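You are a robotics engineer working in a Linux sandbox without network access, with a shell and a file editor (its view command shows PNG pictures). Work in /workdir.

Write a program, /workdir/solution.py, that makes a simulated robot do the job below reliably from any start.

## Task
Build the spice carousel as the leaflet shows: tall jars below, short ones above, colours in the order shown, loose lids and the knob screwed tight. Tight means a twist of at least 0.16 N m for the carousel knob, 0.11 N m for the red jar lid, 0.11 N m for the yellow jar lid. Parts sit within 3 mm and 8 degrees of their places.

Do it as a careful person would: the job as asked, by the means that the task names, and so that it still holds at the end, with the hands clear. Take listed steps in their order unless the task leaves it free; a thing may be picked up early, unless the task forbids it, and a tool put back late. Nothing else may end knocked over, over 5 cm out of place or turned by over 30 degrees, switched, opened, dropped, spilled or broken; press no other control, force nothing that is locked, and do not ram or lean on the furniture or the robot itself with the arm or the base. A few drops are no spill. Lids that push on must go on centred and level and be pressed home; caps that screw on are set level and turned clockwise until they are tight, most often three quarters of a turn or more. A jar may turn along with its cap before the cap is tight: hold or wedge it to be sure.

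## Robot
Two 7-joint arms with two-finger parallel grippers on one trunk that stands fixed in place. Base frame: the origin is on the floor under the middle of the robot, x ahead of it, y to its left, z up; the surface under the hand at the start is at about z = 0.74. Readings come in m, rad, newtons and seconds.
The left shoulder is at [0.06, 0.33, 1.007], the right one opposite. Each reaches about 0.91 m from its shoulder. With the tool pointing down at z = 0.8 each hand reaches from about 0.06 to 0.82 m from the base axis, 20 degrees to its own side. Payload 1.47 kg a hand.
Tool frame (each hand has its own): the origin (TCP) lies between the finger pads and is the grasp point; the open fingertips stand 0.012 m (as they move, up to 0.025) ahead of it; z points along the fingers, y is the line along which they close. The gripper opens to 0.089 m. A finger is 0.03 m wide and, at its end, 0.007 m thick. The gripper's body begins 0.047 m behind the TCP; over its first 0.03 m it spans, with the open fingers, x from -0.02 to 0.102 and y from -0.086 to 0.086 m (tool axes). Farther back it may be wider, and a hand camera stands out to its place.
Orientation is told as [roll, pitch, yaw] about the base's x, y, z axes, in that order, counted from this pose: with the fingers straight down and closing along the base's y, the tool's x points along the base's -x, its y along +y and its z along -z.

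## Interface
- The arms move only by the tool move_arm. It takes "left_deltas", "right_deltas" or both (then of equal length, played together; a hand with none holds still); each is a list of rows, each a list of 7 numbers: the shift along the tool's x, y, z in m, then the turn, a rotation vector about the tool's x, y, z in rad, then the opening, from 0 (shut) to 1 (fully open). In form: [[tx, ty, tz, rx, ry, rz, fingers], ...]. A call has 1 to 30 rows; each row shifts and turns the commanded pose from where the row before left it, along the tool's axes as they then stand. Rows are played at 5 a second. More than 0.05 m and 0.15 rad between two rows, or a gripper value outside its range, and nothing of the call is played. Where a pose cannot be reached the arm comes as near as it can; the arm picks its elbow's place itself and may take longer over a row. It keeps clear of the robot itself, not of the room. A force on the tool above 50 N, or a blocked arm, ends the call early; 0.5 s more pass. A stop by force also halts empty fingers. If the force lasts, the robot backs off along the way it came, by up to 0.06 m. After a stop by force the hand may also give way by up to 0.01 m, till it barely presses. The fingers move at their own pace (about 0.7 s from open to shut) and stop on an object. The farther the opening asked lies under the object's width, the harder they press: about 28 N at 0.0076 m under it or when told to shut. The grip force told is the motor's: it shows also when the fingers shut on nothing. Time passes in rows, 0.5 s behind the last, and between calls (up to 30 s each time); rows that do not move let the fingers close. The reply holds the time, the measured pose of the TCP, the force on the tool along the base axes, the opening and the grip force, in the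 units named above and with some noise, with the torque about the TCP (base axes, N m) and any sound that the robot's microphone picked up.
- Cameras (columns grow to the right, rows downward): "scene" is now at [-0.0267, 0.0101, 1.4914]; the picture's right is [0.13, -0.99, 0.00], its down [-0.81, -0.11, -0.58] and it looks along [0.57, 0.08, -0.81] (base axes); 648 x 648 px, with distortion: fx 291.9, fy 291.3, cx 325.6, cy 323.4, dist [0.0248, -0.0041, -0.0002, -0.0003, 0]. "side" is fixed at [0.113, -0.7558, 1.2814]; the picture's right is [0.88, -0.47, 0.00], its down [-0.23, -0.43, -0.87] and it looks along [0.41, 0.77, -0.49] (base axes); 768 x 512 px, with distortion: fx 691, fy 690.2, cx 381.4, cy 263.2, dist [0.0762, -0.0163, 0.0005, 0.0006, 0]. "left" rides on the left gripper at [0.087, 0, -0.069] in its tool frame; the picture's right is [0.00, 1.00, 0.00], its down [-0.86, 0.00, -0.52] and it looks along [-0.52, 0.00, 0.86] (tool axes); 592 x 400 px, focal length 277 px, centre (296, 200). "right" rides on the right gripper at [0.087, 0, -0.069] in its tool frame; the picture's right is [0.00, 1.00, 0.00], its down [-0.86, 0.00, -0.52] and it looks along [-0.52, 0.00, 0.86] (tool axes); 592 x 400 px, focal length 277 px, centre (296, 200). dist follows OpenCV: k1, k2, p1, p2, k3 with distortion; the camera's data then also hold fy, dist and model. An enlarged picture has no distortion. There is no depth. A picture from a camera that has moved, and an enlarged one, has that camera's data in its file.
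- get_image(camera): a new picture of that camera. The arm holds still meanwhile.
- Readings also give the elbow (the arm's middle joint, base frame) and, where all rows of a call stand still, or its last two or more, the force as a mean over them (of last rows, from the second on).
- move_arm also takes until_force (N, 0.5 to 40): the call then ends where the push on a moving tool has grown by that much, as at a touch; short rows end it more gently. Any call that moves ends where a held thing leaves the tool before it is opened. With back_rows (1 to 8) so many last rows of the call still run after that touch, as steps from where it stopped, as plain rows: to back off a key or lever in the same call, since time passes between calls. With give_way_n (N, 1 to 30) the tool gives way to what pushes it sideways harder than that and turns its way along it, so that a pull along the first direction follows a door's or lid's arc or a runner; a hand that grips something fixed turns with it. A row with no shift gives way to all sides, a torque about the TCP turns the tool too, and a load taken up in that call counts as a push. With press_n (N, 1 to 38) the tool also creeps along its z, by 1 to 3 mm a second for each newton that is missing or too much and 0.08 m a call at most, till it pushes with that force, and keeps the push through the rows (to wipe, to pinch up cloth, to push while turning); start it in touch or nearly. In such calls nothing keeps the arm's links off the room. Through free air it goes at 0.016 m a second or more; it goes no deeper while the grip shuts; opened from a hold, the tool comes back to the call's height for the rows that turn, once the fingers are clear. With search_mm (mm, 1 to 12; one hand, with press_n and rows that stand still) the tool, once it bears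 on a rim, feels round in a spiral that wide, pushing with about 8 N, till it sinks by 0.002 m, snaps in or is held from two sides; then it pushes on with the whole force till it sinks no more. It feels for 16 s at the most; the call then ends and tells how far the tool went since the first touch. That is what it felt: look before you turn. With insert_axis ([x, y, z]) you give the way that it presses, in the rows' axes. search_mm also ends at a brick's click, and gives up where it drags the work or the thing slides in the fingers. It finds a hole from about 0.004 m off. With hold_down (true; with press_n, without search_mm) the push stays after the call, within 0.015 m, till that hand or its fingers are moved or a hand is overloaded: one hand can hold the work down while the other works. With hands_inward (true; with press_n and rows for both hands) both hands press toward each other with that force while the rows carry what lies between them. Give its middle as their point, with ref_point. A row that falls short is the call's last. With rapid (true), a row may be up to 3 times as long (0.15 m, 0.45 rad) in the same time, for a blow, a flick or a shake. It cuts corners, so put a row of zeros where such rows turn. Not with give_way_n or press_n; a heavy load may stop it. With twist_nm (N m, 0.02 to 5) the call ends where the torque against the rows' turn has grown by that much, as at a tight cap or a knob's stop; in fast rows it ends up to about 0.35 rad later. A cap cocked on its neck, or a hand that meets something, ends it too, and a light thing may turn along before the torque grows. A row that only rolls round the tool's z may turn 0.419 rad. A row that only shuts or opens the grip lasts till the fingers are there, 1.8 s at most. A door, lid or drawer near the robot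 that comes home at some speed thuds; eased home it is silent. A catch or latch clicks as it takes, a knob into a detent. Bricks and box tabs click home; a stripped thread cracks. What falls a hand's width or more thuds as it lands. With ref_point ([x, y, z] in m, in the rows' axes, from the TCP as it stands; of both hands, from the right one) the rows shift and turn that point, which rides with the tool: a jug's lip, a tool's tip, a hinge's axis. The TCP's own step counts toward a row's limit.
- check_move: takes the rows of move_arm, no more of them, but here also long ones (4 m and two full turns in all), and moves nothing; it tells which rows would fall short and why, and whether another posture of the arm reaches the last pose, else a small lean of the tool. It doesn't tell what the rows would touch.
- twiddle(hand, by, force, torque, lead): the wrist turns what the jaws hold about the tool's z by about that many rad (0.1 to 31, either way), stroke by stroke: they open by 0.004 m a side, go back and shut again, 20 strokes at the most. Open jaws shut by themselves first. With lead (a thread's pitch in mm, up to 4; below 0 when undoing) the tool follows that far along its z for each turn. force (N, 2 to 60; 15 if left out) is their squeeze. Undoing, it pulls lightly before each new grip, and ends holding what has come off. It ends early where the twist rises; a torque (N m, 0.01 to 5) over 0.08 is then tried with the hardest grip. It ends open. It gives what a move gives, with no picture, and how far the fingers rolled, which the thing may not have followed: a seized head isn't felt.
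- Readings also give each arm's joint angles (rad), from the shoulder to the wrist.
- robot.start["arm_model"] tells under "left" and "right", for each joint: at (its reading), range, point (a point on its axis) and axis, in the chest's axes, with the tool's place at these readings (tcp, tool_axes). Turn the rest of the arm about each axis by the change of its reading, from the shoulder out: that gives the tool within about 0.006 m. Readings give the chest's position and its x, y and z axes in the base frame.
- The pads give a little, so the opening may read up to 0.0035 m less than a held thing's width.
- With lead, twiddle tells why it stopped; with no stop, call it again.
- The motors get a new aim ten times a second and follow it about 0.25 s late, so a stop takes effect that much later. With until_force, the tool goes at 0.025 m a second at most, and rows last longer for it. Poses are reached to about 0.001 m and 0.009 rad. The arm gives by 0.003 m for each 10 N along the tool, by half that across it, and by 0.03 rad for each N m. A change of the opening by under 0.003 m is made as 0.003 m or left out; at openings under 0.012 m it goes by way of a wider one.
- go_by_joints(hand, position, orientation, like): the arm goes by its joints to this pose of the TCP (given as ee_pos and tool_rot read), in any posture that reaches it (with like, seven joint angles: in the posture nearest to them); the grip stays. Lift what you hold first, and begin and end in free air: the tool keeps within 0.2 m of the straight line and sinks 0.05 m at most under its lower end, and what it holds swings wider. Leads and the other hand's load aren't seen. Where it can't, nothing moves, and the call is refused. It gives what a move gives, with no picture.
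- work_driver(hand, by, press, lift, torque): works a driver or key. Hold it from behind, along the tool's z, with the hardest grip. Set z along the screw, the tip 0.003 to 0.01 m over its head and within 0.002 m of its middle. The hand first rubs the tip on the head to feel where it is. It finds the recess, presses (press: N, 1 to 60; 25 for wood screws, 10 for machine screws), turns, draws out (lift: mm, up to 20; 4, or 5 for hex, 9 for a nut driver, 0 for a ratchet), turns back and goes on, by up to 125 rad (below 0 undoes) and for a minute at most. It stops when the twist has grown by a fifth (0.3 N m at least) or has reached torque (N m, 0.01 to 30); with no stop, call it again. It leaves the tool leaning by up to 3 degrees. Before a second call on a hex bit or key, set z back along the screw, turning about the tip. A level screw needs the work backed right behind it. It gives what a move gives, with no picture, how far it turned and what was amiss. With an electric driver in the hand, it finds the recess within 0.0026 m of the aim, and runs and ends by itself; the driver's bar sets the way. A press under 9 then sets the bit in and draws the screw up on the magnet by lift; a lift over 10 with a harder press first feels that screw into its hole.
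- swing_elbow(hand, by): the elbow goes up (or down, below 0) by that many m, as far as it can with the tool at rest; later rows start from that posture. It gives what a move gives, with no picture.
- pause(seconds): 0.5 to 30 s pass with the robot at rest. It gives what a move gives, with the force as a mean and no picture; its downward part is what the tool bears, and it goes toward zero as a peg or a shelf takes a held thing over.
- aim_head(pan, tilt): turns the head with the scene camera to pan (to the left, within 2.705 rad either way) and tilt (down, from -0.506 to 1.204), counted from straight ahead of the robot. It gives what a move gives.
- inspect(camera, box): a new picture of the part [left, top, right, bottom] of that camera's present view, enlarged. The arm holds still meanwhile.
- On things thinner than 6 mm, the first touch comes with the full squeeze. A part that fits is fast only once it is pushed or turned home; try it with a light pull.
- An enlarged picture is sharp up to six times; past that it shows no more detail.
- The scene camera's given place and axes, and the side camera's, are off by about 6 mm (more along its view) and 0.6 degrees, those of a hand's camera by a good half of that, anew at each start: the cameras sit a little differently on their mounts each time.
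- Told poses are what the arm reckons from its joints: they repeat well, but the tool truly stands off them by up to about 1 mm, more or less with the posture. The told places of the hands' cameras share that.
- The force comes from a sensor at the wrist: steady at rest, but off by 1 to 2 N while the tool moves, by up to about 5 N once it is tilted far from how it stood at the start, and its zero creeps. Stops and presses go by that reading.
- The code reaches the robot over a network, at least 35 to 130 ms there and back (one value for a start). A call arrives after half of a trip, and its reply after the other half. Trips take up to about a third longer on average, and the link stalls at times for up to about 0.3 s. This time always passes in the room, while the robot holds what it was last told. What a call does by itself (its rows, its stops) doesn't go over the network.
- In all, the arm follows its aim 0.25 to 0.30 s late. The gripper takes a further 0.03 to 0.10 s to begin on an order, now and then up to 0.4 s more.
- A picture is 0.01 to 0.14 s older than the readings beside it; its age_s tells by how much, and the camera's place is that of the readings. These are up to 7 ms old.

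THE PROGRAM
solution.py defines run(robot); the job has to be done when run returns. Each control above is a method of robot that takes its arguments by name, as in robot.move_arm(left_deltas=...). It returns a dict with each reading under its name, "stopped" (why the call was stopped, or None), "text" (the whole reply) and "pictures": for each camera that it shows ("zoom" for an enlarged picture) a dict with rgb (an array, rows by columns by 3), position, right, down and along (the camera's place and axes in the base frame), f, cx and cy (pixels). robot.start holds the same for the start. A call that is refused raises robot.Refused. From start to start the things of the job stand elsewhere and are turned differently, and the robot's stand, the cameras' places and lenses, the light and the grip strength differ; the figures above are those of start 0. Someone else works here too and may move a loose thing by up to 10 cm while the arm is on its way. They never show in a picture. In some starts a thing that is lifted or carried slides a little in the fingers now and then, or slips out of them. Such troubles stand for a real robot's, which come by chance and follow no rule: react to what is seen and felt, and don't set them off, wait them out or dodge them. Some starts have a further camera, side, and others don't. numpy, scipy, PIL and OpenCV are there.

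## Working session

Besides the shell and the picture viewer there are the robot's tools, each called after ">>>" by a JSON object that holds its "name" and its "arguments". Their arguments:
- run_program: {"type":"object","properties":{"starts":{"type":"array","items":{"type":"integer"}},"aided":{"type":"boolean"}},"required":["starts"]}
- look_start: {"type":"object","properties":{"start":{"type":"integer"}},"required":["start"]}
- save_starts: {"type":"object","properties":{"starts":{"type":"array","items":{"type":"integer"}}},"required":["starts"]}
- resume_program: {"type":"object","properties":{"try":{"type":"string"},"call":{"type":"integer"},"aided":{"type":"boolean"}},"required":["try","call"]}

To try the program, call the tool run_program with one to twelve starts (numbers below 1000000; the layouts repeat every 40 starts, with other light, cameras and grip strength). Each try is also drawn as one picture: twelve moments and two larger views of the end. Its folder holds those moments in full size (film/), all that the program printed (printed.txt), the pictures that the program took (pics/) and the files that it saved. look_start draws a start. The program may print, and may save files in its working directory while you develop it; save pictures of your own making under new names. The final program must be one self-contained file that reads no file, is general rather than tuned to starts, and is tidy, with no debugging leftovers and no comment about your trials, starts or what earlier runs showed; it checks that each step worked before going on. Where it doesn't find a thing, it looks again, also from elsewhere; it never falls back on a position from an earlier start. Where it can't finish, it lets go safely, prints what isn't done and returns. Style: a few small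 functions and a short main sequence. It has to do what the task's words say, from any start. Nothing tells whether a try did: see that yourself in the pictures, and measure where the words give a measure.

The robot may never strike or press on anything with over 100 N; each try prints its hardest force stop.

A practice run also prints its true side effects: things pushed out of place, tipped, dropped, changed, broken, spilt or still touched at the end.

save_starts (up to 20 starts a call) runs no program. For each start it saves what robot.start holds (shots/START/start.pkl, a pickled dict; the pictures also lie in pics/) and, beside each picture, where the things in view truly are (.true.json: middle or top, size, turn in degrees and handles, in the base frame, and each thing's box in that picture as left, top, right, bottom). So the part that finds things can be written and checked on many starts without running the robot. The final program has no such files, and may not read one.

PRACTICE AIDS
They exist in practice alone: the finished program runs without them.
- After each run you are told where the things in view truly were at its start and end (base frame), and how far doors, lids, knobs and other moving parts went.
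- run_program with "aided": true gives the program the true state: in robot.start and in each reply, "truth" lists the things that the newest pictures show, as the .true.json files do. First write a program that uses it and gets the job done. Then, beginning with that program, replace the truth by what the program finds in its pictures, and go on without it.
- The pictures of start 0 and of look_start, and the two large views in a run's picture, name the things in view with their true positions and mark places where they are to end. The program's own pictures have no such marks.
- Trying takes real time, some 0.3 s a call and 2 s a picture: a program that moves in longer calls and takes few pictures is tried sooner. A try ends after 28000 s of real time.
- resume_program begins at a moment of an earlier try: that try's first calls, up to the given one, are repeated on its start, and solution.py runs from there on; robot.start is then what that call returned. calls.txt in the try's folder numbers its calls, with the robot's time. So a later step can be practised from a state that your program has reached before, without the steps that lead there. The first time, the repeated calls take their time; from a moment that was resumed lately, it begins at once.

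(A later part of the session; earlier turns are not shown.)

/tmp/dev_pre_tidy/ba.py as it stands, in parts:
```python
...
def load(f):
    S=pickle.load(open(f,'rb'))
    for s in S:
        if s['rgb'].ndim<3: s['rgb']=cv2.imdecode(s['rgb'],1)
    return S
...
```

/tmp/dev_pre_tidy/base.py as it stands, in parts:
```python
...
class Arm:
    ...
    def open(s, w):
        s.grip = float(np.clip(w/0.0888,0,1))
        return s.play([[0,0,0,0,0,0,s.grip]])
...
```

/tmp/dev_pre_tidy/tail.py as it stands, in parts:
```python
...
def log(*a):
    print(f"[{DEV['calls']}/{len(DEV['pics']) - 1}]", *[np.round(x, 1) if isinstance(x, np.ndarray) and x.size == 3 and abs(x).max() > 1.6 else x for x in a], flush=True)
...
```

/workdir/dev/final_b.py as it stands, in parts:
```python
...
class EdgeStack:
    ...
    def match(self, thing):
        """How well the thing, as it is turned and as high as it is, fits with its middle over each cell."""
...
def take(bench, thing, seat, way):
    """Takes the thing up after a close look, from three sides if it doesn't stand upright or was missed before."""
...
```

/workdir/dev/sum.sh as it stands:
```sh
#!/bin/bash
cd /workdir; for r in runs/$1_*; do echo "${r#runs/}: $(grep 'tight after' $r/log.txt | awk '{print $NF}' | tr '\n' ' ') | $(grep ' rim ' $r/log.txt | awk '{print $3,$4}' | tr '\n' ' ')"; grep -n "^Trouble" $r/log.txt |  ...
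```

>>> {"name": "run_program", "arguments": {"starts": [173,174,175,176,177,178,179,180,181,182,183,184]}}

```text
start 173: the program ran to its end; ended at 1801 s after 1055 calls; force stops 0; side effects: none; picture: runs/068_start173/film.png
truly, at the start (base frame, m): carousel foot middle [0.772, -0.043, 0.831], turned -91.0 degrees; glide ring middle [0.522, 0.081, 0.75], turned -166.0 degrees; spacer sleeve middle [0.592, -0.138, 0.781], turned -17.0 degrees; carousel tray middle [0.866, 0.188, 0.761], turned -8.0 degrees; paprika jar middle [0.661, 0.338, 0.787], turned 126.0 degrees; cumin jar middle [0.644, 0.08, 0.787], turned 94.0 degrees; oregano jar middle [0.581, 0.446, 0.779], turned 37.0 degrees; salt jar middle [0.543, 0.279, 0.788], turned -164.0 degrees; pepper jar middle [0.748, 0.353, 0.788], turned -56.0 degrees; garlic jar middle [0.537, 0.177, 0.788], turned -105.0 degrees; carousel tray middle [0.778, -0.258, 0.761], turned -91.0 degrees; chili jar middle [0.629, -0.192, 0.772], turned -94.0 degrees; turmeric jar middle [0.539, -0.393, 0.773], turned -33.0 degrees; coriander jar middle [0.702, -0.422, 0.773], turned 129.0 degrees; thyme jar middle [0.636, -0.4, 0.773], turned 94.0 degrees; cloves jar middle [0.558, -0.279, 0.773], turned 131.0 degrees
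truly, at the end (base frame, m): carousel foot middle [0.772, -0.043, 0.831], turned -91.0 degrees; glide ring middle [0.772, -0.043, 0.768], turned 91.0 degrees; spacer sleeve middle [0.772, -0.043, 0.837], turned -25.0 degrees; carousel tray middle [0.772, -0.043, 0.787], turned 166.0 degrees; paprika jar middle [0.716, -0.06, 0.818], turned 133.0 degrees; cumin jar middle [0.759, -0.1, 0.818], turned -76.0 degrees; oregano jar middle [0.814, -0.084, 0.819], turned 137.0 degrees; salt jar middle [0.829, -0.028, 0.819], turned 5.0 degrees; pepper jar middle [0.788, 0.013, 0.819], turned -169.0 degrees; garlic jar middle [0.732, -0.002, 0.819], turned 66.0 degrees; carousel tray middle [0.772, -0.043, 0.887], turned -127.0 degrees; chili jar middle [0.629, -0.192, 0.772], turned -94.0 degrees; turmeric jar middle [0.539, -0.393, 0.773], turned -33.0 degrees; coriander jar middle [0.702, -0.422, 0.773], turned 129.0 degrees; thyme jar middle [0.636, -0.4, 0.773], turned 94.0 degrees; cloves jar middle [0.652, -0.133, 0.773], turned 114.0 degrees
FAILED 16 short jars troubles 5 resurveys 5

start 174: the program ran to its end; ended at 626 s after 335 calls; force stops 0; side effects: none; picture: runs/068_start174/film.png
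truly, at the start (base frame, m): carousel foot middle [0.802, 0.099, 0.831], turned -157.0 degrees; glide ring middle [0.652, 0.106, 0.75], turned -91.0 degrees; spacer sleeve middle [0.559, -0.277, 0.781], turned 167.0 degrees; carousel tray middle [0.858, 0.345, 0.761], turned -114.0 degrees; paprika jar middle [0.596, 0.12, 0.787], turned -99.0 degrees; cumin jar middle [0.559, 0.486, 0.787], turned -43.0 degrees; oregano jar middle [0.624, 0.492, 0.788], turned -91.0 degrees; salt jar middle [0.528, 0.389, 0.788], turned 33.0 degrees; pepper jar middle [0.572, 0.007, 0.788], turned 27.0 degrees; garlic jar middle [0.7, 0.443, 0.788], turned -171.0 degrees; carousel tray middle [0.788, -0.116, 0.761], turned 98.0 degrees; chili jar middle [0.739, -0.314, 0.772], turned -108.0 degrees; turmeric jar middle [0.638, -0.213, 0.773], turned 73.0 degrees; coriander jar middle [0.65, -0.054, 0.773], turned -118.0 degrees; thyme jar middle [0.664, -0.393, 0.77], turned 96.0 degrees; cloves jar middle [0.546, -0.203, 0.773], turned -29.0 degrees
truly, at the end (base frame, m): carousel foot middle [0.802, 0.099, 0.831], turned -157.0 degrees; glide ring middle [0.795, 0.138, 0.768], turned -64.0 degrees; spacer sleeve middle [0.559, -0.277, 0.781], turned 167.0 degrees; carousel tray middle [0.858, 0.345, 0.761], turned -114.0 degrees; paprika jar middle [0.559, 0.28, 0.787], turned -77.0 degrees; cumin jar middle [0.559, 0.486, 0.787], turned -43.0 degrees; oregano jar middle [0.624, 0.492, 0.788], turned -91.0 degrees; salt jar middle [0.528, 0.389, 0.788], turned 33.0 degrees; pepper jar middle [0.572, 0.007, 0.788], turned 27.0 degrees; garlic jar middle [0.7, 0.443, 0.788], turned -171.0 degrees; carousel tray middle [0.788, -0.116, 0.761], turned 98.0 degrees; chili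 jar middle [0.739, -0.314, 0.772], turned -108.0 degrees; turmeric jar middle [0.638, -0.213, 0.773], turned 73.0 degrees; coriander jar middle [0.65, -0.054, 0.773], turned -118.0 degrees; thyme jar middle [0.664, -0.393, 0.77], turned 96.0 degrees; cloves jar middle [0.546, -0.203, 0.773], turned -29.0 degrees
FAILED 0 glide ring troubles 4 resurveys 3

start 175: the program ran to its end; ended at 2549 s after 1650 calls; force stops 0; side effects: none; picture: runs/068_start175/film.png
truly, at the start (base frame, m): carousel foot middle [0.738, 0.05, 0.831], turned -88.0 degrees; glide ring middle [0.466, 0.373, 0.75], turned 163.0 degrees; spacer sleeve middle [0.629, -0.265, 0.781], turned 65.0 degrees; carousel tray middle [0.755, 0.273, 0.761], turned 13.0 degrees; paprika jar middle [0.596, 0.324, 0.787], turned 171.0 degrees; cumin jar middle [0.603, 0.164, 0.787], turned 97.0 degrees; oregano jar middle [0.495, 0.44, 0.788], turned 96.0 degrees; salt jar middle [0.645, 0.457, 0.788], turned 151.0 degrees; pepper jar middle [0.521, 0.201, 0.788], turned 134.0 degrees; garlic jar middle [0.518, 0.281, 0.788], turned 134.0 degrees; carousel tray middle [0.757, -0.164, 0.761], turned -88.0 degrees; chili jar middle [0.718, -0.306, 0.772], turned -22.0 degrees; turmeric jar middle [0.518, -0.126, 0.773], turned -168.0 degrees; coriander jar middle [0.525, 0.132, 0.773], turned 93.0 degrees; thyme jar middle [0.494, -0.275, 0.773], turned -88.0 degrees; cloves jar middle [0.639, -0.333, 0.773], turned 146.0 degrees
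truly, at the end (base frame, m): carousel foot middle [0.737, 0.051, 0.831], turned -88.0 degrees; glide ring middle [0.737, 0.051, 0.768], turned -149.0 degrees; spacer sleeve middle [0.736, 0.051, 0.837], turned 98.0 degrees; carousel tray middle [0.737, 0.05, 0.787], turned 150.0 degrees; paprika jar middle [0.678, 0.051, 0.818], turned -75.0 degrees; cumin jar middle [0.707, 0.0, 0.818], turned -142.0 degrees; oregano jar middle [0.767, 0.0, 0.819], turned 159.0 degrees; salt jar middle [0.795, 0.049, 0.819], turned -76.0 degrees; pepper jar middle [0.766, 0.101, 0.819], turned -55.0 degrees; garlic jar middle [0.708, 0.1, 0.819], turned 21.0 degrees; carousel tray middle [0.737, 0.051, 0.887], turned -31.0 degrees; chili jar middle [0.678, 0.054, 0.903], turned -16.0 degrees; turmeric jar middle [0.706, 0.001, 0.904], turned -133.0 degrees; coriander jar middle [0.766, 0.001, 0.904], turned 119.0 degrees; thyme jar middle [0.795, 0.051, 0.904], turned -38.0 degrees; cloves jar middle [0.766, 0.102, 0.904], turned 30.0 degrees
DONE troubles 5 resurveys 6

start 176: the program ran to its end; ended at 1701 s after 959 calls; force stops 0; side effects: none; picture: runs/068_start176/film.png
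truly, at the start (base frame, m): carousel foot middle [0.635, -0.051, 0.831], turned -91.0 degrees; glide ring middle [0.506, -0.008, 0.75], turned -91.0 degrees; spacer sleeve middle [0.501, 0.161, 0.781], turned -57.0 degrees; carousel tray middle [0.716, 0.192, 0.761], turned 179.0 degrees; paprika jar middle [0.613, 0.329, 0.787], turned -166.0 degrees; cumin jar middle [0.508, 0.072, 0.787], turned 94.0 degrees; oregano jar middle [0.454, 0.389, 0.788], turned -4.0 degrees; salt jar middle [0.46, 0.325, 0.788], turned 177.0 degrees; pepper jar middle [0.429, 0.114, 0.788], turned 131.0 degrees; garlic jar middle [0.575, 0.162, 0.788], turned 158.0 degrees; carousel tray middle [0.64, -0.266, 0.761], turned -91.0 degrees; chili jar middle [0.486, -0.23, 0.772], turned 63.0 degrees; turmeric jar middle [0.45, -0.494, 0.772], turned 180.0 degrees; coriander jar middle [0.639, -0.39, 0.773], turned -173.0 degrees; thyme jar middle [0.531, -0.406, 0.773], turned 178.0 degrees; cloves jar middle [0.395, -0.287, 0.773], turned 113.0 degrees
truly, at the end (base frame, m): carousel foot middle [0.635, -0.051, 0.831], turned -91.0 degrees; glide ring middle [0.636, -0.05, 0.768], turned -48.0 degrees; spacer sleeve middle [0.635, -0.05, 0.837], turned -64.0 degrees; carousel tray middle [0.636, -0.051, 0.787], turned -60.0 degrees; paprika jar middle [0.586, -0.022, 0.818], turned -116.0 degrees; cumin jar middle [0.585, -0.081, 0.818], turned 158.0 degrees; oregano jar middle [0.636, -0.109, 0.819], turned 51.0 degrees; salt jar middle [0.685, -0.081, 0.819], turned -101.0 degrees; pepper jar middle [0.685, -0.022, 0.819], turned -140.0 degrees; garlic jar middle [0.635, 0.007, 0.819], turned -49.0 degrees; carousel tray middle [0.635, -0.051, 0.887], turned -82.0 degrees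; chili jar middle [0.486, -0.23, 0.772], turned 63.0 degrees; turmeric jar middle [0.45, -0.494, 0.772], turned 180.0 degrees; coriander jar middle [0.639, -0.39, 0.773], turned -173.0 degrees; thyme jar middle [0.531, -0.406, 0.773], turned 178.0 degrees; cloves jar middle [0.595, -0.102, 0.913], turned 133.0 degrees
FAILED 17 short jars troubles 5 resurveys 5

start 177: the program ran to its end; ended at 1571 s after 950 calls; force stops 0; side effects: none; picture: runs/068_start177/film.png
truly, at the start (base frame, m): carousel foot middle [0.691, 0.047, 0.831], turned -91.0 degrees; glide ring middle [0.561, 0.089, 0.75], turned -91.0 degrees; spacer sleeve middle [0.449, 0.184, 0.781], turned -31.0 degrees; carousel tray middle [0.704, 0.262, 0.761], turned -91.0 degrees; paprika jar middle [0.671, 0.394, 0.787], turned 117.0 degrees; cumin jar middle [0.507, 0.266, 0.787], turned -80.0 degrees; oregano jar middle [0.556, 0.337, 0.788], turned -130.0 degrees; salt jar middle [0.452, 0.344, 0.788], turned 11.0 degrees; pepper jar middle [0.586, 0.48, 0.788], turned -115.0 degrees; garlic jar middle [0.492, 0.45, 0.788], turned 44.0 degrees; carousel tray middle [0.698, -0.168, 0.761], turned -91.0 degrees; chili jar middle [0.585, -0.399, 0.77], turned 0.0 degrees; turmeric jar middle [0.683, -0.306, 0.773], turned 78.0 degrees; coriander jar middle [0.53, 0.186, 0.773], turned -92.0 degrees; thyme jar middle [0.493, -0.328, 0.773], turned -43.0 degrees; cloves jar middle [0.526, -0.219, 0.773], turned -86.0 degrees
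truly, at the end (base frame, m): carousel foot middle [0.691, 0.047, 0.831], turned -91.0 degrees; glide ring middle [0.691, 0.047, 0.768], turned -152.0 degrees; spacer sleeve middle [0.449, 0.184, 0.781], turned -31.0 degrees; carousel tray middle [0.692, 0.047, 0.787], turned 72.0 degrees; paprika jar middle [0.637, 0.064, 0.818], turned -93.0 degrees; cumin jar middle [0.648, 0.008, 0.818], turned 47.0 degrees; oregano jar middle [0.705, -0.011, 0.819], turned -74.0 degrees; salt jar middle [0.747, 0.03, 0.819], turned -166.0 degrees; pepper jar middle [0.735, 0.085, 0.819], turned 45.0 degrees; garlic jar middle [0.68, 0.104, 0.819], turned -89.0 degrees; carousel tray middle [0.698, -0.168, 0.761], turned -91.0 degrees; chili jar middle [0.585, -0.399, 0.77], turned 0.0 degrees; turmeric jar middle [0.683, -0.306, 0.773], turned 78.0 degrees; coriander jar middle [0.53, 0.186, 0.773], turned -92.0 degrees; thyme jar middle [0.493, -0.328, 0.773], turned -43.0 degrees; cloves jar middle [0.526, -0.219, 0.773], turned -86.0 degrees
FAILED 11 red lid of the tall jar troubles 9 resurveys 9

start 178: the program ran to its end; ended at 2491 s after 1584 calls; force stops 0; side effects: none; picture: runs/068_start178/film.png
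truly, at the start (base frame, m): carousel foot middle [0.747, -0.045, 0.831], turned -90.0 degrees; glide ring middle [0.617, -0.005, 0.75], turned -90.0 degrees; spacer sleeve middle [0.555, -0.265, 0.781], turned 147.0 degrees; carousel tray middle [0.771, 0.196, 0.761], turned -7.0 degrees; paprika jar middle [0.581, 0.201, 0.787], turned -33.0 degrees; cumin jar middle [0.62, 0.132, 0.787], turned 10.0 degrees; oregano jar middle [0.69, 0.359, 0.788], turned 118.0 degrees; salt jar middle [0.604, 0.335, 0.788], turned 46.0 degrees; pepper jar middle [0.505, 0.364, 0.788], turned -84.0 degrees; garlic jar middle [0.511, 0.201, 0.788], turned 164.0 degrees; carousel tray middle [0.783, -0.293, 0.761], turned -91.0 degrees; chili jar middle [0.494, -0.434, 0.772], turned 172.0 degrees; turmeric jar middle [0.621, -0.233, 0.773], turned -97.0 degrees; coriander jar middle [0.617, -0.165, 0.773], turned -117.0 degrees; thyme jar middle [0.616, -0.502, 0.77], turned -47.0 degrees; cloves jar middle [0.504, -0.334, 0.773], turned 37.0 degrees
truly, at the end (base frame, m): carousel foot middle [0.747, -0.045, 0.831], turned -90.0 degrees; glide ring middle [0.747, -0.045, 0.768], turned -39.0 degrees; spacer sleeve middle [0.746, -0.045, 0.837], turned 163.0 degrees; carousel tray middle [0.747, -0.045, 0.787], turned 74.0 degrees; paprika jar middle [0.691, -0.028, 0.818], turned -131.0 degrees; cumin jar middle [0.706, -0.085, 0.818], turned 103.0 degrees; oregano jar middle [0.761, -0.101, 0.819], turned 172.0 degrees; salt jar middle [0.803, -0.061, 0.819], turned 111.0 degrees; pepper jar middle [0.79, -0.006, 0.819], turned 131.0 degrees; garlic jar middle [0.732, 0.012, 0.819], turned -141.0 degrees; carousel tray middle [0.746, -0.045, 0.887], turned 133.0 degrees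; chili jar middle [0.69, -0.029, 0.903], turned 57.0 degrees; turmeric jar middle [0.705, -0.086, 0.904], turned 168.0 degrees; coriander jar middle [0.759, -0.102, 0.904], turned 116.0 degrees; thyme jar middle [0.803, -0.062, 0.904], turned -62.0 degrees; cloves jar middle [0.788, -0.005, 0.904], turned -71.0 degrees
DONE troubles 5 resurveys 6

start 179: the program ran to its end; ended at 1348 s after 730 calls; force stops 0; side effects: none; picture: runs/068_start179/film.png
truly, at the start (base frame, m): carousel foot middle [0.745, 0.011, 0.831], turned -87.0 degrees; glide ring middle [0.831, 0.152, 0.75], turned -31.0 degrees; spacer sleeve middle [0.673, 0.15, 0.781], turned 160.0 degrees; carousel tray middle [0.752, 0.297, 0.761], turned 11.0 degrees; paprika jar middle [0.499, 0.392, 0.787], turned -133.0 degrees; cumin jar middle [0.61, 0.214, 0.787], turned -100.0 degrees; oregano jar middle [0.472, 0.305, 0.788], turned -93.0 degrees; salt jar middle [0.585, 0.393, 0.788], turned 126.0 degrees; pepper jar middle [0.499, 0.195, 0.788], turned -17.0 degrees; garlic jar middle [0.602, 0.283, 0.788], turned -81.0 degrees; carousel tray middle [0.765, -0.203, 0.761], turned -87.0 degrees; chili jar middle [0.575, -0.194, 0.772], turned 19.0 degrees; turmeric jar middle [0.513, -0.349, 0.773], turned -167.0 degrees; coriander jar middle [0.602, -0.064, 0.773], turned -73.0 degrees; thyme jar middle [0.601, -0.391, 0.773], turned -88.0 degrees; cloves jar middle [0.686, -0.364, 0.773], turned 145.0 degrees
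truly, at the end (base frame, m): carousel foot middle [0.745, 0.011, 0.831], turned -87.0 degrees; glide ring middle [0.745, 0.011, 0.768], turned -69.0 degrees; spacer sleeve middle [0.673, 0.15, 0.781], turned 160.0 degrees; carousel tray middle [0.745, 0.011, 0.788], turned 16.0 degrees; paprika jar middle [0.499, 0.392, 0.787], turned -133.0 degrees; cumin jar middle [0.715, 0.063, 0.901], turned -89.0 degrees; oregano jar middle [0.785, 0.054, 0.819], turned -153.0 degrees; salt jar middle [0.728, 0.068, 0.817], turned -16.0 degrees; pepper jar middle [0.599, 0.081, 0.767], turned -90.0 degrees; garlic jar middle [0.704, -0.029, 0.821], turned -116.0 degrees; carousel tray middle [0.765, -0.203, 0.761], turned -87.0 degrees; chili jar middle [0.575, -0.194, 0.772], turned 19.0 degrees; turmeric jar middle [0.513, -0.349, 0.773], turned -167.0 degrees; coriander jar middle [0.602, -0.064, 0.773], turned -73.0 degrees; thyme jar middle [0.601, -0.391, 0.773], turned -88.0 degrees; cloves jar middle [0.686, -0.364, 0.773], turned 145.0 degrees
FAILED 6 tall jars troubles 7 resurveys 6

start 180: the program ran to its end; ended at 2157 s after 1391 calls; force stops 0; side effects: none; picture: runs/068_start180/film.png
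truly, at the start (base frame, m): carousel foot middle [0.665, 0.047, 0.831], turned -90.0 degrees; glide ring middle [0.535, 0.086, 0.75], turned -90.0 degrees; spacer sleeve middle [0.526, -0.011, 0.781], turned -119.0 degrees; carousel tray middle [0.68, 0.314, 0.761], turned 84.0 degrees; paprika jar middle [0.543, 0.215, 0.787], turned 52.0 degrees; cumin jar middle [0.472, 0.133, 0.787], turned 145.0 degrees; oregano jar middle [0.498, 0.337, 0.788], turned 53.0 degrees; salt jar middle [0.52, 0.512, 0.782], turned -151.0 degrees; pepper jar middle [0.409, 0.444, 0.788], turned -27.0 degrees; garlic jar middle [0.417, 0.268, 0.788], turned 101.0 degrees; carousel tray middle [0.677, -0.168, 0.761], turned -90.0 degrees; chili jar middle [0.532, -0.107, 0.772], turned -17.0 degrees; turmeric jar middle [0.431, -0.275, 0.773], turned 43.0 degrees; coriander jar middle [0.636, -0.329, 0.773], turned -173.0 degrees; thyme jar middle [0.535, -0.409, 0.77], turned 85.0 degrees; cloves jar middle [0.457, -0.194, 0.773], turned 132.0 degrees
truly, at the end (base frame, m): carousel foot middle [0.665, 0.047, 0.831], turned -90.0 degrees; glide ring middle [0.666, 0.047, 0.768], turned 46.0 degrees; spacer sleeve middle [0.666, 0.047, 0.837], turned -97.0 degrees; carousel tray middle [0.665, 0.047, 0.787], turned -161.0 degrees; paprika jar middle [0.608, 0.057, 0.818], turned 153.0 degrees; cumin jar middle [0.627, 0.002, 0.818], turned -127.0 degrees; oregano jar middle [0.685, -0.007, 0.819], turned 150.0 degrees; salt jar middle [0.723, 0.036, 0.819], turned -39.0 degrees; pepper jar middle [0.704, 0.091, 0.819], turned 105.0 degrees; garlic jar middle [0.646, 0.103, 0.819], turned -36.0 degrees; carousel tray middle [0.665, 0.047, 0.887], turned 77.0 degrees; chili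 jar middle [0.609, 0.061, 0.903], turned -161.0 degrees; turmeric jar middle [0.626, 0.004, 0.904], turned -85.0 degrees; coriander jar middle [0.681, -0.009, 0.904], turned 24.0 degrees; thyme jar middle [0.722, 0.034, 0.904], turned 79.0 degrees; cloves jar middle [0.704, 0.09, 0.904], turned 9.0 degrees
DONE troubles 3 resurveys 4

start 181: the program ran to its end; ended at 1506 s after 988 calls; force stops 0; side effects: none; picture: runs/068_start181/film.png
truly, at the start (base frame, m): carousel foot middle [0.64, 0.007, 0.831], turned -92.0 degrees; glide ring middle [0.578, 0.349, 0.75], turned 104.0 degrees; spacer sleeve middle [0.408, 0.032, 0.781], turned -6.0 degrees; carousel tray middle [0.657, 0.222, 0.761], turned -92.0 degrees; paprika jar middle [0.515, 0.167, 0.787], turned -117.0 degrees; cumin jar middle [0.488, 0.411, 0.787], turned 172.0 degrees; oregano jar middle [0.643, 0.356, 0.788], turned -110.0 degrees; salt jar middle [0.428, 0.399, 0.788], turned 88.0 degrees; pepper jar middle [0.411, 0.173, 0.788], turned -48.0 degrees; garlic jar middle [0.393, 0.29, 0.788], turned 121.0 degrees; carousel tray middle [0.643, -0.208, 0.761], turned -92.0 degrees; chili jar middle [0.504, -0.189, 0.772], turned 93.0 degrees; turmeric jar middle [0.56, -0.395, 0.773], turned 163.0 degrees; coriander jar middle [0.402, -0.173, 0.773], turned 42.0 degrees; thyme jar middle [0.464, -0.411, 0.773], turned -15.0 degrees; cloves jar middle [0.378, -0.264, 0.773], turned 128.0 degrees
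truly, at the end (base frame, m): carousel foot middle [0.64, 0.007, 0.831], turned -92.0 degrees; glide ring middle [0.64, 0.006, 0.768], turned 112.0 degrees; spacer sleeve middle [0.655, -0.008, 0.811], turned 177.0 degrees; carousel tray middle [0.641, 0.007, 0.787], turned -14.0 degrees; paprika jar middle [0.585, -0.009, 0.818], turned -80.0 degrees; cumin jar middle [0.627, -0.049, 0.818], turned -75.0 degrees; oregano jar middle [0.682, -0.033, 0.819], turned 32.0 degrees; salt jar middle [0.697, 0.022, 0.819], turned -160.0 degrees; pepper jar middle [0.655, 0.062, 0.819], turned 140.0 degrees; garlic jar middle [0.6, 0.048, 0.819], turned 173.0 degrees; carousel tray middle [0.643, -0.208, 0.761], turned -92.0 degrees; chili jar middle [0.504, -0.189, 0.772], turned 93.0 degrees; turmeric jar middle [0.56, -0.395, 0.773], turned 163.0 degrees; coriander jar middle [0.402, -0.173, 0.773], turned 42.0 degrees; thyme jar middle [0.464, -0.411, 0.773], turned -15.0 degrees; cloves jar middle [0.378, -0.264, 0.773], turned 128.0 degrees
FAILED 14 sleeve troubles 8 resurveys 8

start 182: the program ran to its end; ended at 1039 s after 581 calls; force stops 0; side effects: none; picture: runs/068_start182/film.png
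truly, at the start (base frame, m): carousel foot middle [0.643, -0.02, 0.831], turned -5.0 degrees; glide ring middle [0.496, -0.094, 0.75], turned 122.0 degrees; spacer sleeve middle [0.375, -0.135, 0.781], turned 87.0 degrees; carousel tray middle [0.658, 0.186, 0.761], turned 20.0 degrees; paprika jar middle [0.581, 0.341, 0.787], turned 85.0 degrees; cumin jar middle [0.5, 0.22, 0.787], turned 99.0 degrees; oregano jar middle [0.38, 0.042, 0.788], turned -126.0 degrees; salt jar middle [0.395, 0.23, 0.788], turned -131.0 degrees; pepper jar middle [0.482, 0.153, 0.788], turned -9.0 degrees; garlic jar middle [0.404, 0.323, 0.788], turned 102.0 degrees; carousel tray middle [0.657, -0.263, 0.761], turned -87.0 degrees; chili jar middle [0.506, -0.247, 0.772], turned -89.0 degrees; turmeric jar middle [0.416, -0.384, 0.773], turned -81.0 degrees; coriander jar middle [0.512, -0.176, 0.773], turned -114.0 degrees; thyme jar middle [0.602, -0.444, 0.773], turned 1.0 degrees; cloves jar middle [0.444, -0.289, 0.773], turned 175.0 degrees
truly, at the end (base frame, m): carousel foot middle [0.643, -0.02, 0.831], turned -5.0 degrees; glide ring middle [0.643, -0.02, 0.768], turned 132.0 degrees; spacer sleeve middle [0.375, -0.135, 0.781], turned 87.0 degrees; carousel tray middle [0.643, -0.021, 0.787], turned -10.0 degrees; paprika jar middle [0.587, -0.04, 0.817], turned 64.0 degrees; cumin jar middle [0.631, -0.077, 0.819], turned 118.0 degrees; oregano jar middle [0.619, -0.005, 0.901], turned 160.0 degrees; salt jar middle [0.697, 0.0, 0.821], turned -179.0 degrees; pepper jar middle [0.652, 0.038, 0.819], turned -71.0 degrees; garlic jar middle [0.597, 0.018, 0.818], turned 77.0 degrees; carousel tray middle [0.657, -0.263, 0.761], turned -87.0 degrees; chili jar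 middle [0.506, -0.247, 0.772], turned -89.0 degrees; turmeric jar middle [0.416, -0.384, 0.773], turned -81.0 degrees; coriander jar middle [0.512, -0.176, 0.773], turned -114.0 degrees; thyme jar middle [0.602, -0.444, 0.773], turned 1.0 degrees; cloves jar middle [0.444, -0.289, 0.773], turned 175.0 degrees
FAILED 8 tall jars troubles 5 resurveys 4

start 183: the program ran to its end; ended at 256 s after 159 calls; force stops 0; side effects: none; picture: runs/068_start183/film.png
truly, at the start (base frame, m): carousel foot middle [0.801, 0.057, 0.831], turned 153.0 degrees; glide ring middle [0.659, 0.106, 0.75], turned -93.0 degrees; spacer sleeve middle [0.641, -0.24, 0.781], turned 60.0 degrees; carousel tray middle [0.807, 0.274, 0.761], turned -93.0 degrees; paprika jar middle [0.68, 0.384, 0.787], turned 41.0 degrees; cumin jar middle [0.58, 0.407, 0.787], turned -53.0 degrees; oregano jar middle [0.766, 0.41, 0.788], turned -174.0 degrees; salt jar middle [0.717, 0.477, 0.788], turned -73.0 degrees; pepper jar middle [0.573, 0.282, 0.788], turned 38.0 degrees; garlic jar middle [0.679, 0.277, 0.788], turned 49.0 degrees; carousel tray middle [0.779, -0.264, 0.761], turned -103.0 degrees; chili jar middle [0.647, -0.134, 0.772], turned 92.0 degrees; turmeric jar middle [0.56, -0.104, 0.773], turned 81.0 degrees; coriander jar middle [0.553, -0.216, 0.773], turned -97.0 degrees; thyme jar middle [0.639, -0.294, 0.773], turned 92.0 degrees; cloves jar middle [0.601, 0.089, 0.773], turned 84.0 degrees
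truly, at the end (base frame, m): carousel foot middle [0.801, 0.057, 0.831], turned 153.0 degrees; glide ring middle [0.802, 0.057, 0.768], turned -23.0 degrees; spacer sleeve middle [0.641, -0.24, 0.781], turned 60.0 degrees; carousel tray middle [0.807, 0.274, 0.761], turned -93.0 degrees; paprika jar middle [0.68, 0.384, 0.787], turned 41.0 degrees; cumin jar middle [0.58, 0.407, 0.787], turned -53.0 degrees; oregano jar middle [0.766, 0.41, 0.788], turned -174.0 degrees; salt jar middle [0.717, 0.477, 0.788], turned -73.0 degrees; pepper jar middle [0.573, 0.282, 0.788], turned 38.0 degrees; garlic jar middle [0.679, 0.277, 0.788], turned 49.0 degrees; carousel tray middle [0.779, -0.264, 0.761], turned -103.0 degrees; chili jar middle [0.647, -0.134, 0.772], turned 92.0 degrees; turmeric jar middle [0.56, -0.104, 0.773], turned 81.0 degrees; coriander jar middle [0.553, -0.216, 0.773], turned -97.0 degrees; thyme jar middle [0.639, -0.294, 0.773], turned 92.0 degrees; cloves jar middle [0.601, 0.089, 0.773], turned 84.0 degrees
FAILED 2 lower tray troubles 4 resurveys 3

start 184: the program ran to its end; ended at 1619 s after 1043 calls; force stops 0; side effects: none; picture: runs/068_start184/film.png
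truly, at the start (base frame, m): carousel foot middle [0.735, 0.112, 0.831], turned -90.0 degrees; glide ring middle [0.593, 0.231, 0.75], turned -113.0 degrees; spacer sleeve middle [0.829, -0.082, 0.781], turned -81.0 degrees; carousel tray middle [0.746, 0.315, 0.761], turned -177.0 degrees; paprika jar middle [0.614, 0.367, 0.787], turned 163.0 degrees; cumin jar middle [0.526, 0.095, 0.787], turned 72.0 degrees; oregano jar middle [0.667, 0.449, 0.788], turned 84.0 degrees; salt jar middle [0.546, 0.527, 0.788], turned 89.0 degrees; pepper jar middle [0.644, 0.619, 0.761], turned 176.0 degrees; garlic jar middle [0.533, 0.363, 0.788], turned -30.0 degrees; carousel tray middle [0.759, -0.22, 0.761], turned -171.0 degrees; chili jar middle [0.607, -0.089, 0.772], turned 95.0 degrees; turmeric jar middle [0.488, -0.235, 0.773], turned 113.0 degrees; coriander jar middle [0.544, 0.022, 0.773], turned -133.0 degrees; thyme jar middle [0.619, -0.295, 0.773], turned 56.0 degrees; cloves jar middle [0.485, -0.132, 0.773], turned -136.0 degrees
truly, at the end (base frame, m): carousel foot middle [0.735, 0.112, 0.831], turned -90.0 degrees; glide ring middle [0.736, 0.112, 0.768], turned 119.0 degrees; spacer sleeve middle [0.779, -0.015, 0.757], turned -163.0 degrees; carousel tray middle [0.735, 0.112, 0.787], turned -29.0 degrees; paprika jar middle [0.678, 0.11, 0.818], turned 26.0 degrees; cumin jar middle [0.708, 0.06, 0.818], turned -117.0 degrees; oregano jar middle [0.766, 0.061, 0.819], turned -132.0 degrees; salt jar middle [0.793, 0.112, 0.819], turned -128.0 degrees; pepper jar middle [0.764, 0.162, 0.819], turned 154.0 degrees; garlic jar middle [0.706, 0.161, 0.819], turned 131.0 degrees; carousel tray middle [0.759, -0.22, 0.761], turned -171.0 degrees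; chili jar middle [0.607, -0.089, 0.772], turned 95.0 degrees; turmeric jar middle [0.488, -0.235, 0.773], turned 113.0 degrees; coriander jar middle [0.544, 0.022, 0.773], turned -133.0 degrees; thyme jar middle [0.619, -0.295, 0.773], turned 56.0 degrees; cloves jar middle [0.485, -0.132, 0.773], turned -136.0 degrees
FAILED 14 sleeve troubles 9 resurveys 8
```

```bash
cd /workdir/runs; for r in 068_*; do echo "$r"; grep -E "DROP|^Trouble|^FAILED|^CRASH" $r/log.txt | grep -v "on purpose" | sed 's/the commanded pose.*//; s/the [a-z]* arm was stopped: stopped//' | cut -c1-100 | uniq -c; done
```

```text
068_start173
      1 [468/61] DROP red lid r 0.113 h 0.149
      1 [790/113] DROP black short jar r 0.097 h 0.198
      3 Trouble: can't find the black short jar
      1 FAILED 16 short jars troubles 5 resurveys 5
068_start174
      1 [70/18] DROP white ring r 0.045 h 0.174
      3 Trouble: can't find the white ring
      1 FAILED 0 glide ring troubles 4 resurveys 3
068_start175
      1 [46/15] DROP white ring r 0.327 h 0.126
      1 [175/39] DROP green tall jar r 0.162 h 0.125
      1 [269/58] DROP yellow open tall jar r 0.101 h 0.078
      1 Trouble:  in row 7 (left hand): the held thing left the tool; 
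      1 [1002/165] DROP blue short jar r 0.181 h 0.114
068_start176
      1 [404/65] DROP red lid r 0.152 h 0.102
      1 [670/101] DROP black short jar r 0.066 h 0.209
      3 Trouble: can't find the black short jar
      1 FAILED 17 short jars troubles 5 resurveys 5
068_start177
      1 [141/37] DROP blue tall jar r 0.17 h 0.105
      1 [187/50] DROP green tall jar r 0.27 h 0.036
      1 [294/71] DROP yellow open tall jar r 0.139 h 0.077
      1 [375/89] DROP red open tall jar r 0.191 h 0.079
      1 [550/120] DROP white tall jar r 0.284 h 0.03
      1 [756/148] DROP red lid r 0.095 h 0.15
      1 Trouble: the red lid doesn't go on to its seat
      2 Trouble: the hand met something on its way down to the red lid
      1 FAILED 11 red lid of the tall jar troubles 9 resurveys 9
068_start178
      1 [146/28] DROP green tall jar r 0.194 h 0.053
      1 [226/46] DROP red open tall jar r 0.172 h 0.067
      1 Trouble:  in row 2 (right hand): the held thing left the tool; 
      1 [1097/174] DROP red lid r 0.132 h 0.187
      1 [1341/208] DROP wood knob r 0.159 h 0.11
068_start179
      1 Trouble:  in row 7 (left hand): the held thing left the tool; 
      1 [172/39] DROP black tall jar r 0.056 h 0.077
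      1 [227/54] DROP blue tall jar r 0.17 h 0.137
      1 [432/90] DROP yellow open tall jar r 0.05 h 0.21
      3 Trouble: can't find the yellow open tall jar
      1 FAILED 6 tall jars troubles 7 resurveys 6
068_start180
      1 [198/34] DROP blue tall jar r 0.236 h 0.08
      1 [695/107] DROP white short jar r 0.125 h 0.174
      1 Trouble:  in row 7 (right hand): the held thing left the tool; 
068_start181
      1 [45/15] DROP white ring r 0.105 h 0.176
      1 [199/42] DROP green tall jar r 0.145 h 0.149
      1 Trouble: the left arm falls short
      1 [522/94] DROP red lid r 0.132 h 0.132
      1 [700/120] DROP white sleeve r 0.044 h 0.156
      1 Trouble: can't find the white sleeve
      2 Trouble: the right arm falls short
      1 FAILED 14 sleeve troubles 8 resurveys 8
068_start182
      1 [174/31] DROP red open tall jar r 0.216 h 0.029
      1 [283/52] DROP green tall jar r 0.035 h 0.21
      3 Trouble: can't find the green tall jar
      1 FAILED 8 tall jars troubles 5 resurveys 4
068_start183
      4 Trouble: no way to move the wood tray
      1 FAILED 2 lower tray troubles 4 resurveys 3
068_start184
      1 [45/15] DROP white ring r 0.142 h 0.053
      1 [148/36] DROP blue tall jar r 0.225 h 0.115
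      1 Trouble:  in row 2 (left hand): the held thing left the tool; 
      1 Trouble: the wood tray isn't where it should be
      1 [728/127] DROP red lid r 0.167 h 0.102
      1 [915/153] DROP white sleeve r 0.093 h 0.15
      3 Trouble: no way to move the white sleeve
      1 FAILED 14 sleeve troubles 9 resurveys 8
```

```bash
cd /workdir/runs; grep -B3 -A2 "held thing left" 065_start160/log.txt | cut -c1-220; grep -l "held thing left" 0[3-6]*/log.txt | wc -l; cd ../dev; sed -n '/^class Thing/,/^class View/p' p1.py | head -75; sed -n '/^class EdgeStack/,/^def resting/p' p1.py
```

```text
[954/127] take wood knob [ 0.4814 -0.014   0.7582] right hold 7 head -0.05 -0.79 cost 0.27 0.09
[966/129]    swung right [ 0.2 -0.3  0.6  2.4 -0.9  0.5  1.7] [ 1.  -0.2  0.   2.5  0.   0.2  0.7] [-0.  0.  0.]
[969/130]    confirm wood knob 0.84 [0.6 1.4 2.9] 1.44 wood
Trouble: the right arm was stopped: stopped in row 8 (right hand): the held thing left the tool; the commanded pose is now the measured one
[985/130] resurvey
[1009/142]    refit wood tray 0.74 [-1.  -0.2] -0.3 [0.6233 0.0895 0.872 ] [-0.003  0.   ] -2.879
--
[1017/144]    confirm wood knob 0.2 [-1.   2.6 -0.4] 0.783 white
[1022/145]    refit wood tray 0.89 [-0.4  0.3] -0.0 [0.6232 0.0891 0.872 ] [-0.012  0.01 ] -2.881
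[1022/145] take wood knob [ 0.4594 -0.0144  0.7605] right hold 0 head -3.28 0.79 cost 0.24 0.0
Trouble: the right arm was stopped: stopped in row 16 (right hand): the held thing left the tool; the commanded pose is now the measured one
[1050/148] resurvey
[1074/160]    refit wood tray 0.74 [-0.3  0.5] -0.0 [0.6229 0.0896 0.872 ] [ 0.002 -0.001] -2.878
45
class Thing:
    """A part with its pose: p is the middle of its underside, the third column of R its axis."""

    def __init__(self, kind, colour=None, p=None, R=np.eye(3)):
        self.kind, self.colour, self.p, self.R = kind, colour, p, R
        self.riders, self.turned, self.was_missed = [], 0.0, False

    def __str__(self):
        return f"{self.colour} {self.kind}" + " jar" * self.is_jar

    @property
    def is_jar(self):
        return self.kind.endswith(("tall", "short"))

    @property
    def shape(self):
        return SHAPES[self.kind]

    def at(self, height):
        return self.p + height * self.R[:, 2]

    @property
    def middle(self):
        return self.at(self.shape.height / 2)

    @property
    def skin(self):
        return self.p + self.shape.skin @ self.R.T

    @property
    def tilt(self):
        return np.arccos(np.clip(self.R[2, 2], -1, 1))

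    @property
    def is_down(self):
        return self.skin[:, 2].min() < MAT + 0.015

    def moved(self, p, R=np.eye(3)):
        return Thing(self.kind, self.colour, np.array(p, float), R)

    def place(self, p, R):
        """Gives the part a new pose; what rides on it goes along."""
        for rider in self.riders:
            rider.place(p + R @ self.R.T @ (rider.p - self.p), R @ self.R.T @ rider.R)
        self.p, self.R = p, R

    def holds(self, points, margin=0.0):
        """Which points lie in the part, grown by margin."""
        q, s = (points - self.p) @ self.R, self.shape
        return np.hypot(q[..., 0], q[..., 1]) < np.interp(q[..., 2], s.z, s.r, -1, -1) + margin

    def in_sight(self, points, eye, others=()):
        """Which of these points on the part are not hidden from eye by the part itself or by others."""
        rays = points[:, None] + unit(eye - points)[:, None] * np.r_[0.001, 0.003:0.15:0.005][:, None]
        hidden = self.holds(rays, -0.0003).any(1)
        for other in others:
            gap = np.linalg.norm(rays[:, ::4] - other.middle, axis=2).min(initial=1)
            if other is not self and gap < other.shape.r.max() + other.shape.height / 2 + 0.01:
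                hidden |= other.holds(rays[:, 1:], 0.0015).any(1)
        return ~hidden

    def outline(self, eye, others=()):
        points, tangents = self.shape.outline((eye - self.p) @ self.R)
        points, tangents = self.p + points @ self.R.T, tangents @ self.R.T
        seen = self.in_sight(points, eye, others)
        pieces = [(points[seen], tangents[seen])] + [jar.outline(eye, others) for jar in self.riders]
        return tuple(np.vstack(piece) for piece in zip(*pieces))


def tip_reach(gap):
    """How far the fingertips stand ahead of the TCP at this opening."""
    return np.sqrt(0.0547 ** 2 - (gap / 2 - 0.0094) ** 2) - 0.030


def hand_boxes(gap):
class EdgeStack:
    """The edges on which the views agree, in level slices over a part of the table."""

    STEP = 0.004

    def __init__(self, views):
        self.views, self.corner, self.slices = views, np.array(TABLE[::2]), {}
        self.size = tuple(int(n) for n in (np.array(TABLE[1::2]) - self.corner) / CELL)

    def slice(self, k):
        """Strength and doubled direction of the edges at height k * STEP, as complex numbers."""
        if k not in self.slices:
            total, seen = np.zeros((*self.size, 2), np.float32), np.zeros(self.size, np.float32)
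            for view in self.views:
                image, clear = (view.flat(i, self.corner, self.size, k * self.STEP) for i in (view.image, view.clear))
                gx, gy = (cv2.Sobel(cv2.log(image + 15), -1, *d, scale=0.125) for d in ((0, 1), (1, 0)))
                xx, yy, xy = (cv2.transform(v, np.ones((1, 3))) for v in (gx * gx, gy * gy, gx * gy))
                clear = cv2.erode(clear, None)
                total += np.dstack([xx - yy, 2 * xy]) * (clear / (xx + yy + 0.05 ** 2))[..., None]
                seen += clear
            total = cv2.GaussianBlur(total / (seen[..., None] + 0.5), (0, 0), 0.6)
            self.slices[k] = np.pad(total, ((48, 48), (48, 48), (0, 0)))
        return self.slices[k]

    def match(self, thing):
        """How well the thing, as it is turned and as high as it is, fits with its middle over each cell."""
        points, tangents = thing.outline(thing.middle + 0.4 * UP)
        cells = np.rint((points - thing.middle)[:, :2] / CELL).astype(int) + 48
        sides = 2 * (abs(tangents @ thing.R[:, 2]) > 0.7) + ((points - thing.middle) @ thing.R[:, 1] > 0)
        total = np.zeros((4, *self.size, 2), np.float32)
        for (i, j), z, (x, y, _), side in zip(cells, points[:, 2], tangents, sides):
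            part = self.slice(round(z / self.STEP))[i:i + self.size[0], j:j + self.size[1]]
            total[side] += cv2.multiply(part, (y * y - x * x, -2 * x * y, 0, 0))
        scores = [np.maximum(total[k, ..., 0] + total[k, ..., 1], 0) / np.sum(sides == k) for k in set(sides)]
        return np.mean(np.sqrt(scores), 0) ** 2

    def guesses(self, poses, count):
        """The best places for a thing that may be posed in any of these ways, best first."""
        scores = np.array([self.match(t) for t in poses])
        best = scores.max(0)
        cells = np.argwhere(best >= cv2.dilate(best, np.ones((7, 7))))
        for i, j in cells[np.argsort(-best[tuple(cells.T)])[:count]]:
            t = poses[scores[:, i, j].argmax()]
            yield t.moved(t.p + np.r_[self.corner + CELL * np.array([i, j]) - t.middle[:2], 0], t.R)


def resting(thing, tilt, yaw, ground=MAT):
```

```bash
cd /workdir/dev; cat > sl2.py <<'E'
import glob,re,pickle,numpy as np,os
R=[]
for r in sorted(glob.glob('/workdir/runs/0[3-6]*_start*')):
    if not os.path.exists(r+'/joints.txt') or not os.path.exists(r+'/log.txt') or int(os.path.basename(r)[:3]) not in (38,39,40,43,44,46,62,64,65): continue
    L=open(r+'/log.txt').read().split('\n'); J=np.array([l.split() for l in open(r+'/joints.txt')],float)
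    try: S=pickle.load(open(r+'/state2.pkl','rb'))
    except: continue
    foot=np.array(S['things'][0][2]); take=None
    for i,l in enumerate(L):
        m=re.match(r'\[(\d+)/\d+\] take (.*?) \[(.*?)\] (left|right)',l)
        if m: take=m
        if 'held thing left' in l and take:
            c1=next((int(re.match(r'\[(\d+)',x).group(1)) for x in L[i:] if 'resurvey' in x and x[0]=='['),None)
            if c1 is None: continue
            o=8 if take.group(4)=='left' else 24; K=J[(J[:,0]>int(take.group(1)))&(J[:,0]<c1)&(J[:,-2]==(take.group(4)=='right'))]
            P=K[:,o:o+3]; still=[k for k in range(1,len(P)) if np.linalg.norm(P[k]-P[k-1])<0.0025]
            p0=np.array(take.group(3).split(),float)
            g=[k for k in still if P[k,2]<p0[2]+0.045 and np.linalg.norm(P[k,:2]-p0[:2])<0.04]
            if not g: continue
            s=[k for k in still if k>g[0] and np.linalg.norm(P[k]-P[g[0]])>0.004]
            if not s: continue
            p=P[s[0]]; R.append((take.group(2),round(np.linalg.norm(p[:2]-p0[:2]),3),round(np.linalg.norm(p[:2]-foot[:2]),3),round(p[2]-P[g[0],2],3)))
print(len(R)); A=np.array([x[1:] for x in R])
print('moved',np.histogram(A[:,0],[0,.01,.05,.1,.2,1])[0],'r',np.histogram(A[:,1],[0,.07,.115,.15,.2,1])[0],'h',np.histogram(A[:,2],[-1,.03,.06,.1,.15,1])[0])
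print([ (x[0],)+tuple(map(float,x[1:])) for x in R if x[2]<0.125])
from collections import Counter
print(Counter(x[0].split()[-2] if 'jar' in x[0] else x[0].split()[-1] for x in R))
E
python3 sl2.py
```

```text
49
moved [ 3 25  7 13  1] r [ 3  0  2 11 33] h [ 0 28 10  5  6]
[('red lid', 0.194, 0.062, 0.19), ('red lid', 0.194, 0.062, 0.19), ('blue short jar', 0.358, 0.052, 0.21)]
Counter({'short': 22, 'tall': 16, 'tray': 5, 'knob': 4, 'lid': 2})
```

```bash
cd /workdir/dev; cat v.py; for s in 173 174 176 177 184; do grep -A7 "DROP" ../runs/068_start$s/log.txt | tail -8 | cut -c1-150; done
```

```text
import sys,glob,cv2,numpy as np,os
ims=[];run=None
for a in sys.argv[1:]:
    if '_' in a: run=a; fs=[f for f in sorted(glob.glob(f'/workdir/runs/{run}/pics/*.png'),key=lambda f:int(os.path.basename(f).split('_')[0])) if not os.path.basename(f).startswith('000')]; continue
    im=cv2.resize(cv2.imread(fs[int(a)]),(414,280),interpolation=cv2.INTER_AREA); cv2.putText(im,f'{run} {a}',(3,14),0,.45,(255,255,255)); ims.append(im)
while len(ims)%3: ims.append(ims[0]*0)
cv2.imwrite('/workdir/a.png',np.vstack([np.hstack(ims[i:i+3]) for i in range(0,len(ims),3)]))
[790/113] DROP black short jar r 0.097 h 0.198
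   ! 791 right ['heard: thud']
Trouble: dropped on purpose
[797/113] resurvey
[821/125]    refit wood tray 0.97 [-0.9  0.5] -0.2 [ 0.7716 -0.0426  0.872 ] [0.008 0.003] -1.692
[821/125]    confirm black short jar 0.65 [-4.3 -3.9 15.7] 0.029 wood
[847/137]    confirm black short jar 0.51 [-0.4 -2.5  2.1] 0.051 wood
[875/149]    confirm black short jar 0.45 [-0.9271 -0.5005  0.1354] 0.051 wood
[70/18] DROP white ring r 0.045 h 0.174
   ! 71 left ['heard: thud']
Trouble: dropped on purpose
[77/18] resurvey
[101/30]    refit wood foot 0.88 [ 0.1 -0.4] -0.0 [0.8019 0.099  0.746 ] [0. 0.] 0.0
[101/30]    confirm white ring 0.12 [ 1.6 -2.2  0.8] 0.144 white
[101/30]    confirm red open short jar 0.67 [ 0.0895 -1.2328 -0.0004] 0.0 red
[127/42]    confirm white ring 0.23 [-1.9 -0.6  0.8] 0.039 white
[670/101] DROP black short jar r 0.066 h 0.209
Trouble: dropped on purpose
[677/101] resurvey
[701/113]    refit wood tray 0.93 [-0.6  0.2] 0.6 [ 0.6353 -0.0505  0.872 ] [-0.045 -0.003] -2.99
[710/115]    refit wood tray 0.91 [-0.1  0.7] 0.6 [ 0.6352 -0.0498  0.872 ] [-0.042 -0.01 ] -2.992
[710/115]    confirm wood knob 0.51 [-1.9  2.7 -0.3] 1.431 wood
[710/115]    confirm black short jar 0.4 [ 0.3304  0.796  -1.3418] 0.044 black
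[735/127]    confirm black short jar 0.42 [ 1.   0.9 -2.5] 0.061 black
[756/148] DROP red lid r 0.095 h 0.15
   ! 757 right ['heard: thud']
Trouble: dropped on purpose
[763/148] resurvey
[787/160]    refit wood tray 0.84 [-0.4 -0.4] -0.1 [0.6916 0.0466 0.772 ] [0.006 0.007] 2.901
[798/162]    refit wood tray 0.85 [-0.2  0.3] -0.3 [0.6914 0.0469 0.772 ] [0.007 0.005] 2.901
[798/162]    confirm red lid 0.31 [-0.5  3.7  0.1] 0.089 white
[798/162] take red lid [0.5785 0.047  0.753 ] right hold 3 head 0.26 0.81 cost 0.46 0.0
[915/153] DROP white sleeve r 0.093 h 0.15
   ! 916 right ['heard: thud']
Trouble: dropped on purpose
[922/153] resurvey
[946/165]    refit wood tray 0.79 [ 0.2 -0.6] 0.2 [0.7355 0.1115 0.772 ] [ 0.001 -0.002] -3.129
[958/167]    refit wood tray 0.8 [0.4 0.3] -1.7 [0.7359 0.1118 0.772 ] [-0.001 -0.008] -3.128
[958/167]    confirm white sleeve 0.39 [ 1.3 -1.  -1.8] 0.06 white
Trouble: no way to move the white sleeve
```

```bash
cd /workdir/dev; python3 v.py 068_start173 118 119 068_start174 23 068_start176 106 107 068_start177 163 164 068_start184 159 161; cp ../a.png /tmp/a1.png
```

```text
(no output)
```

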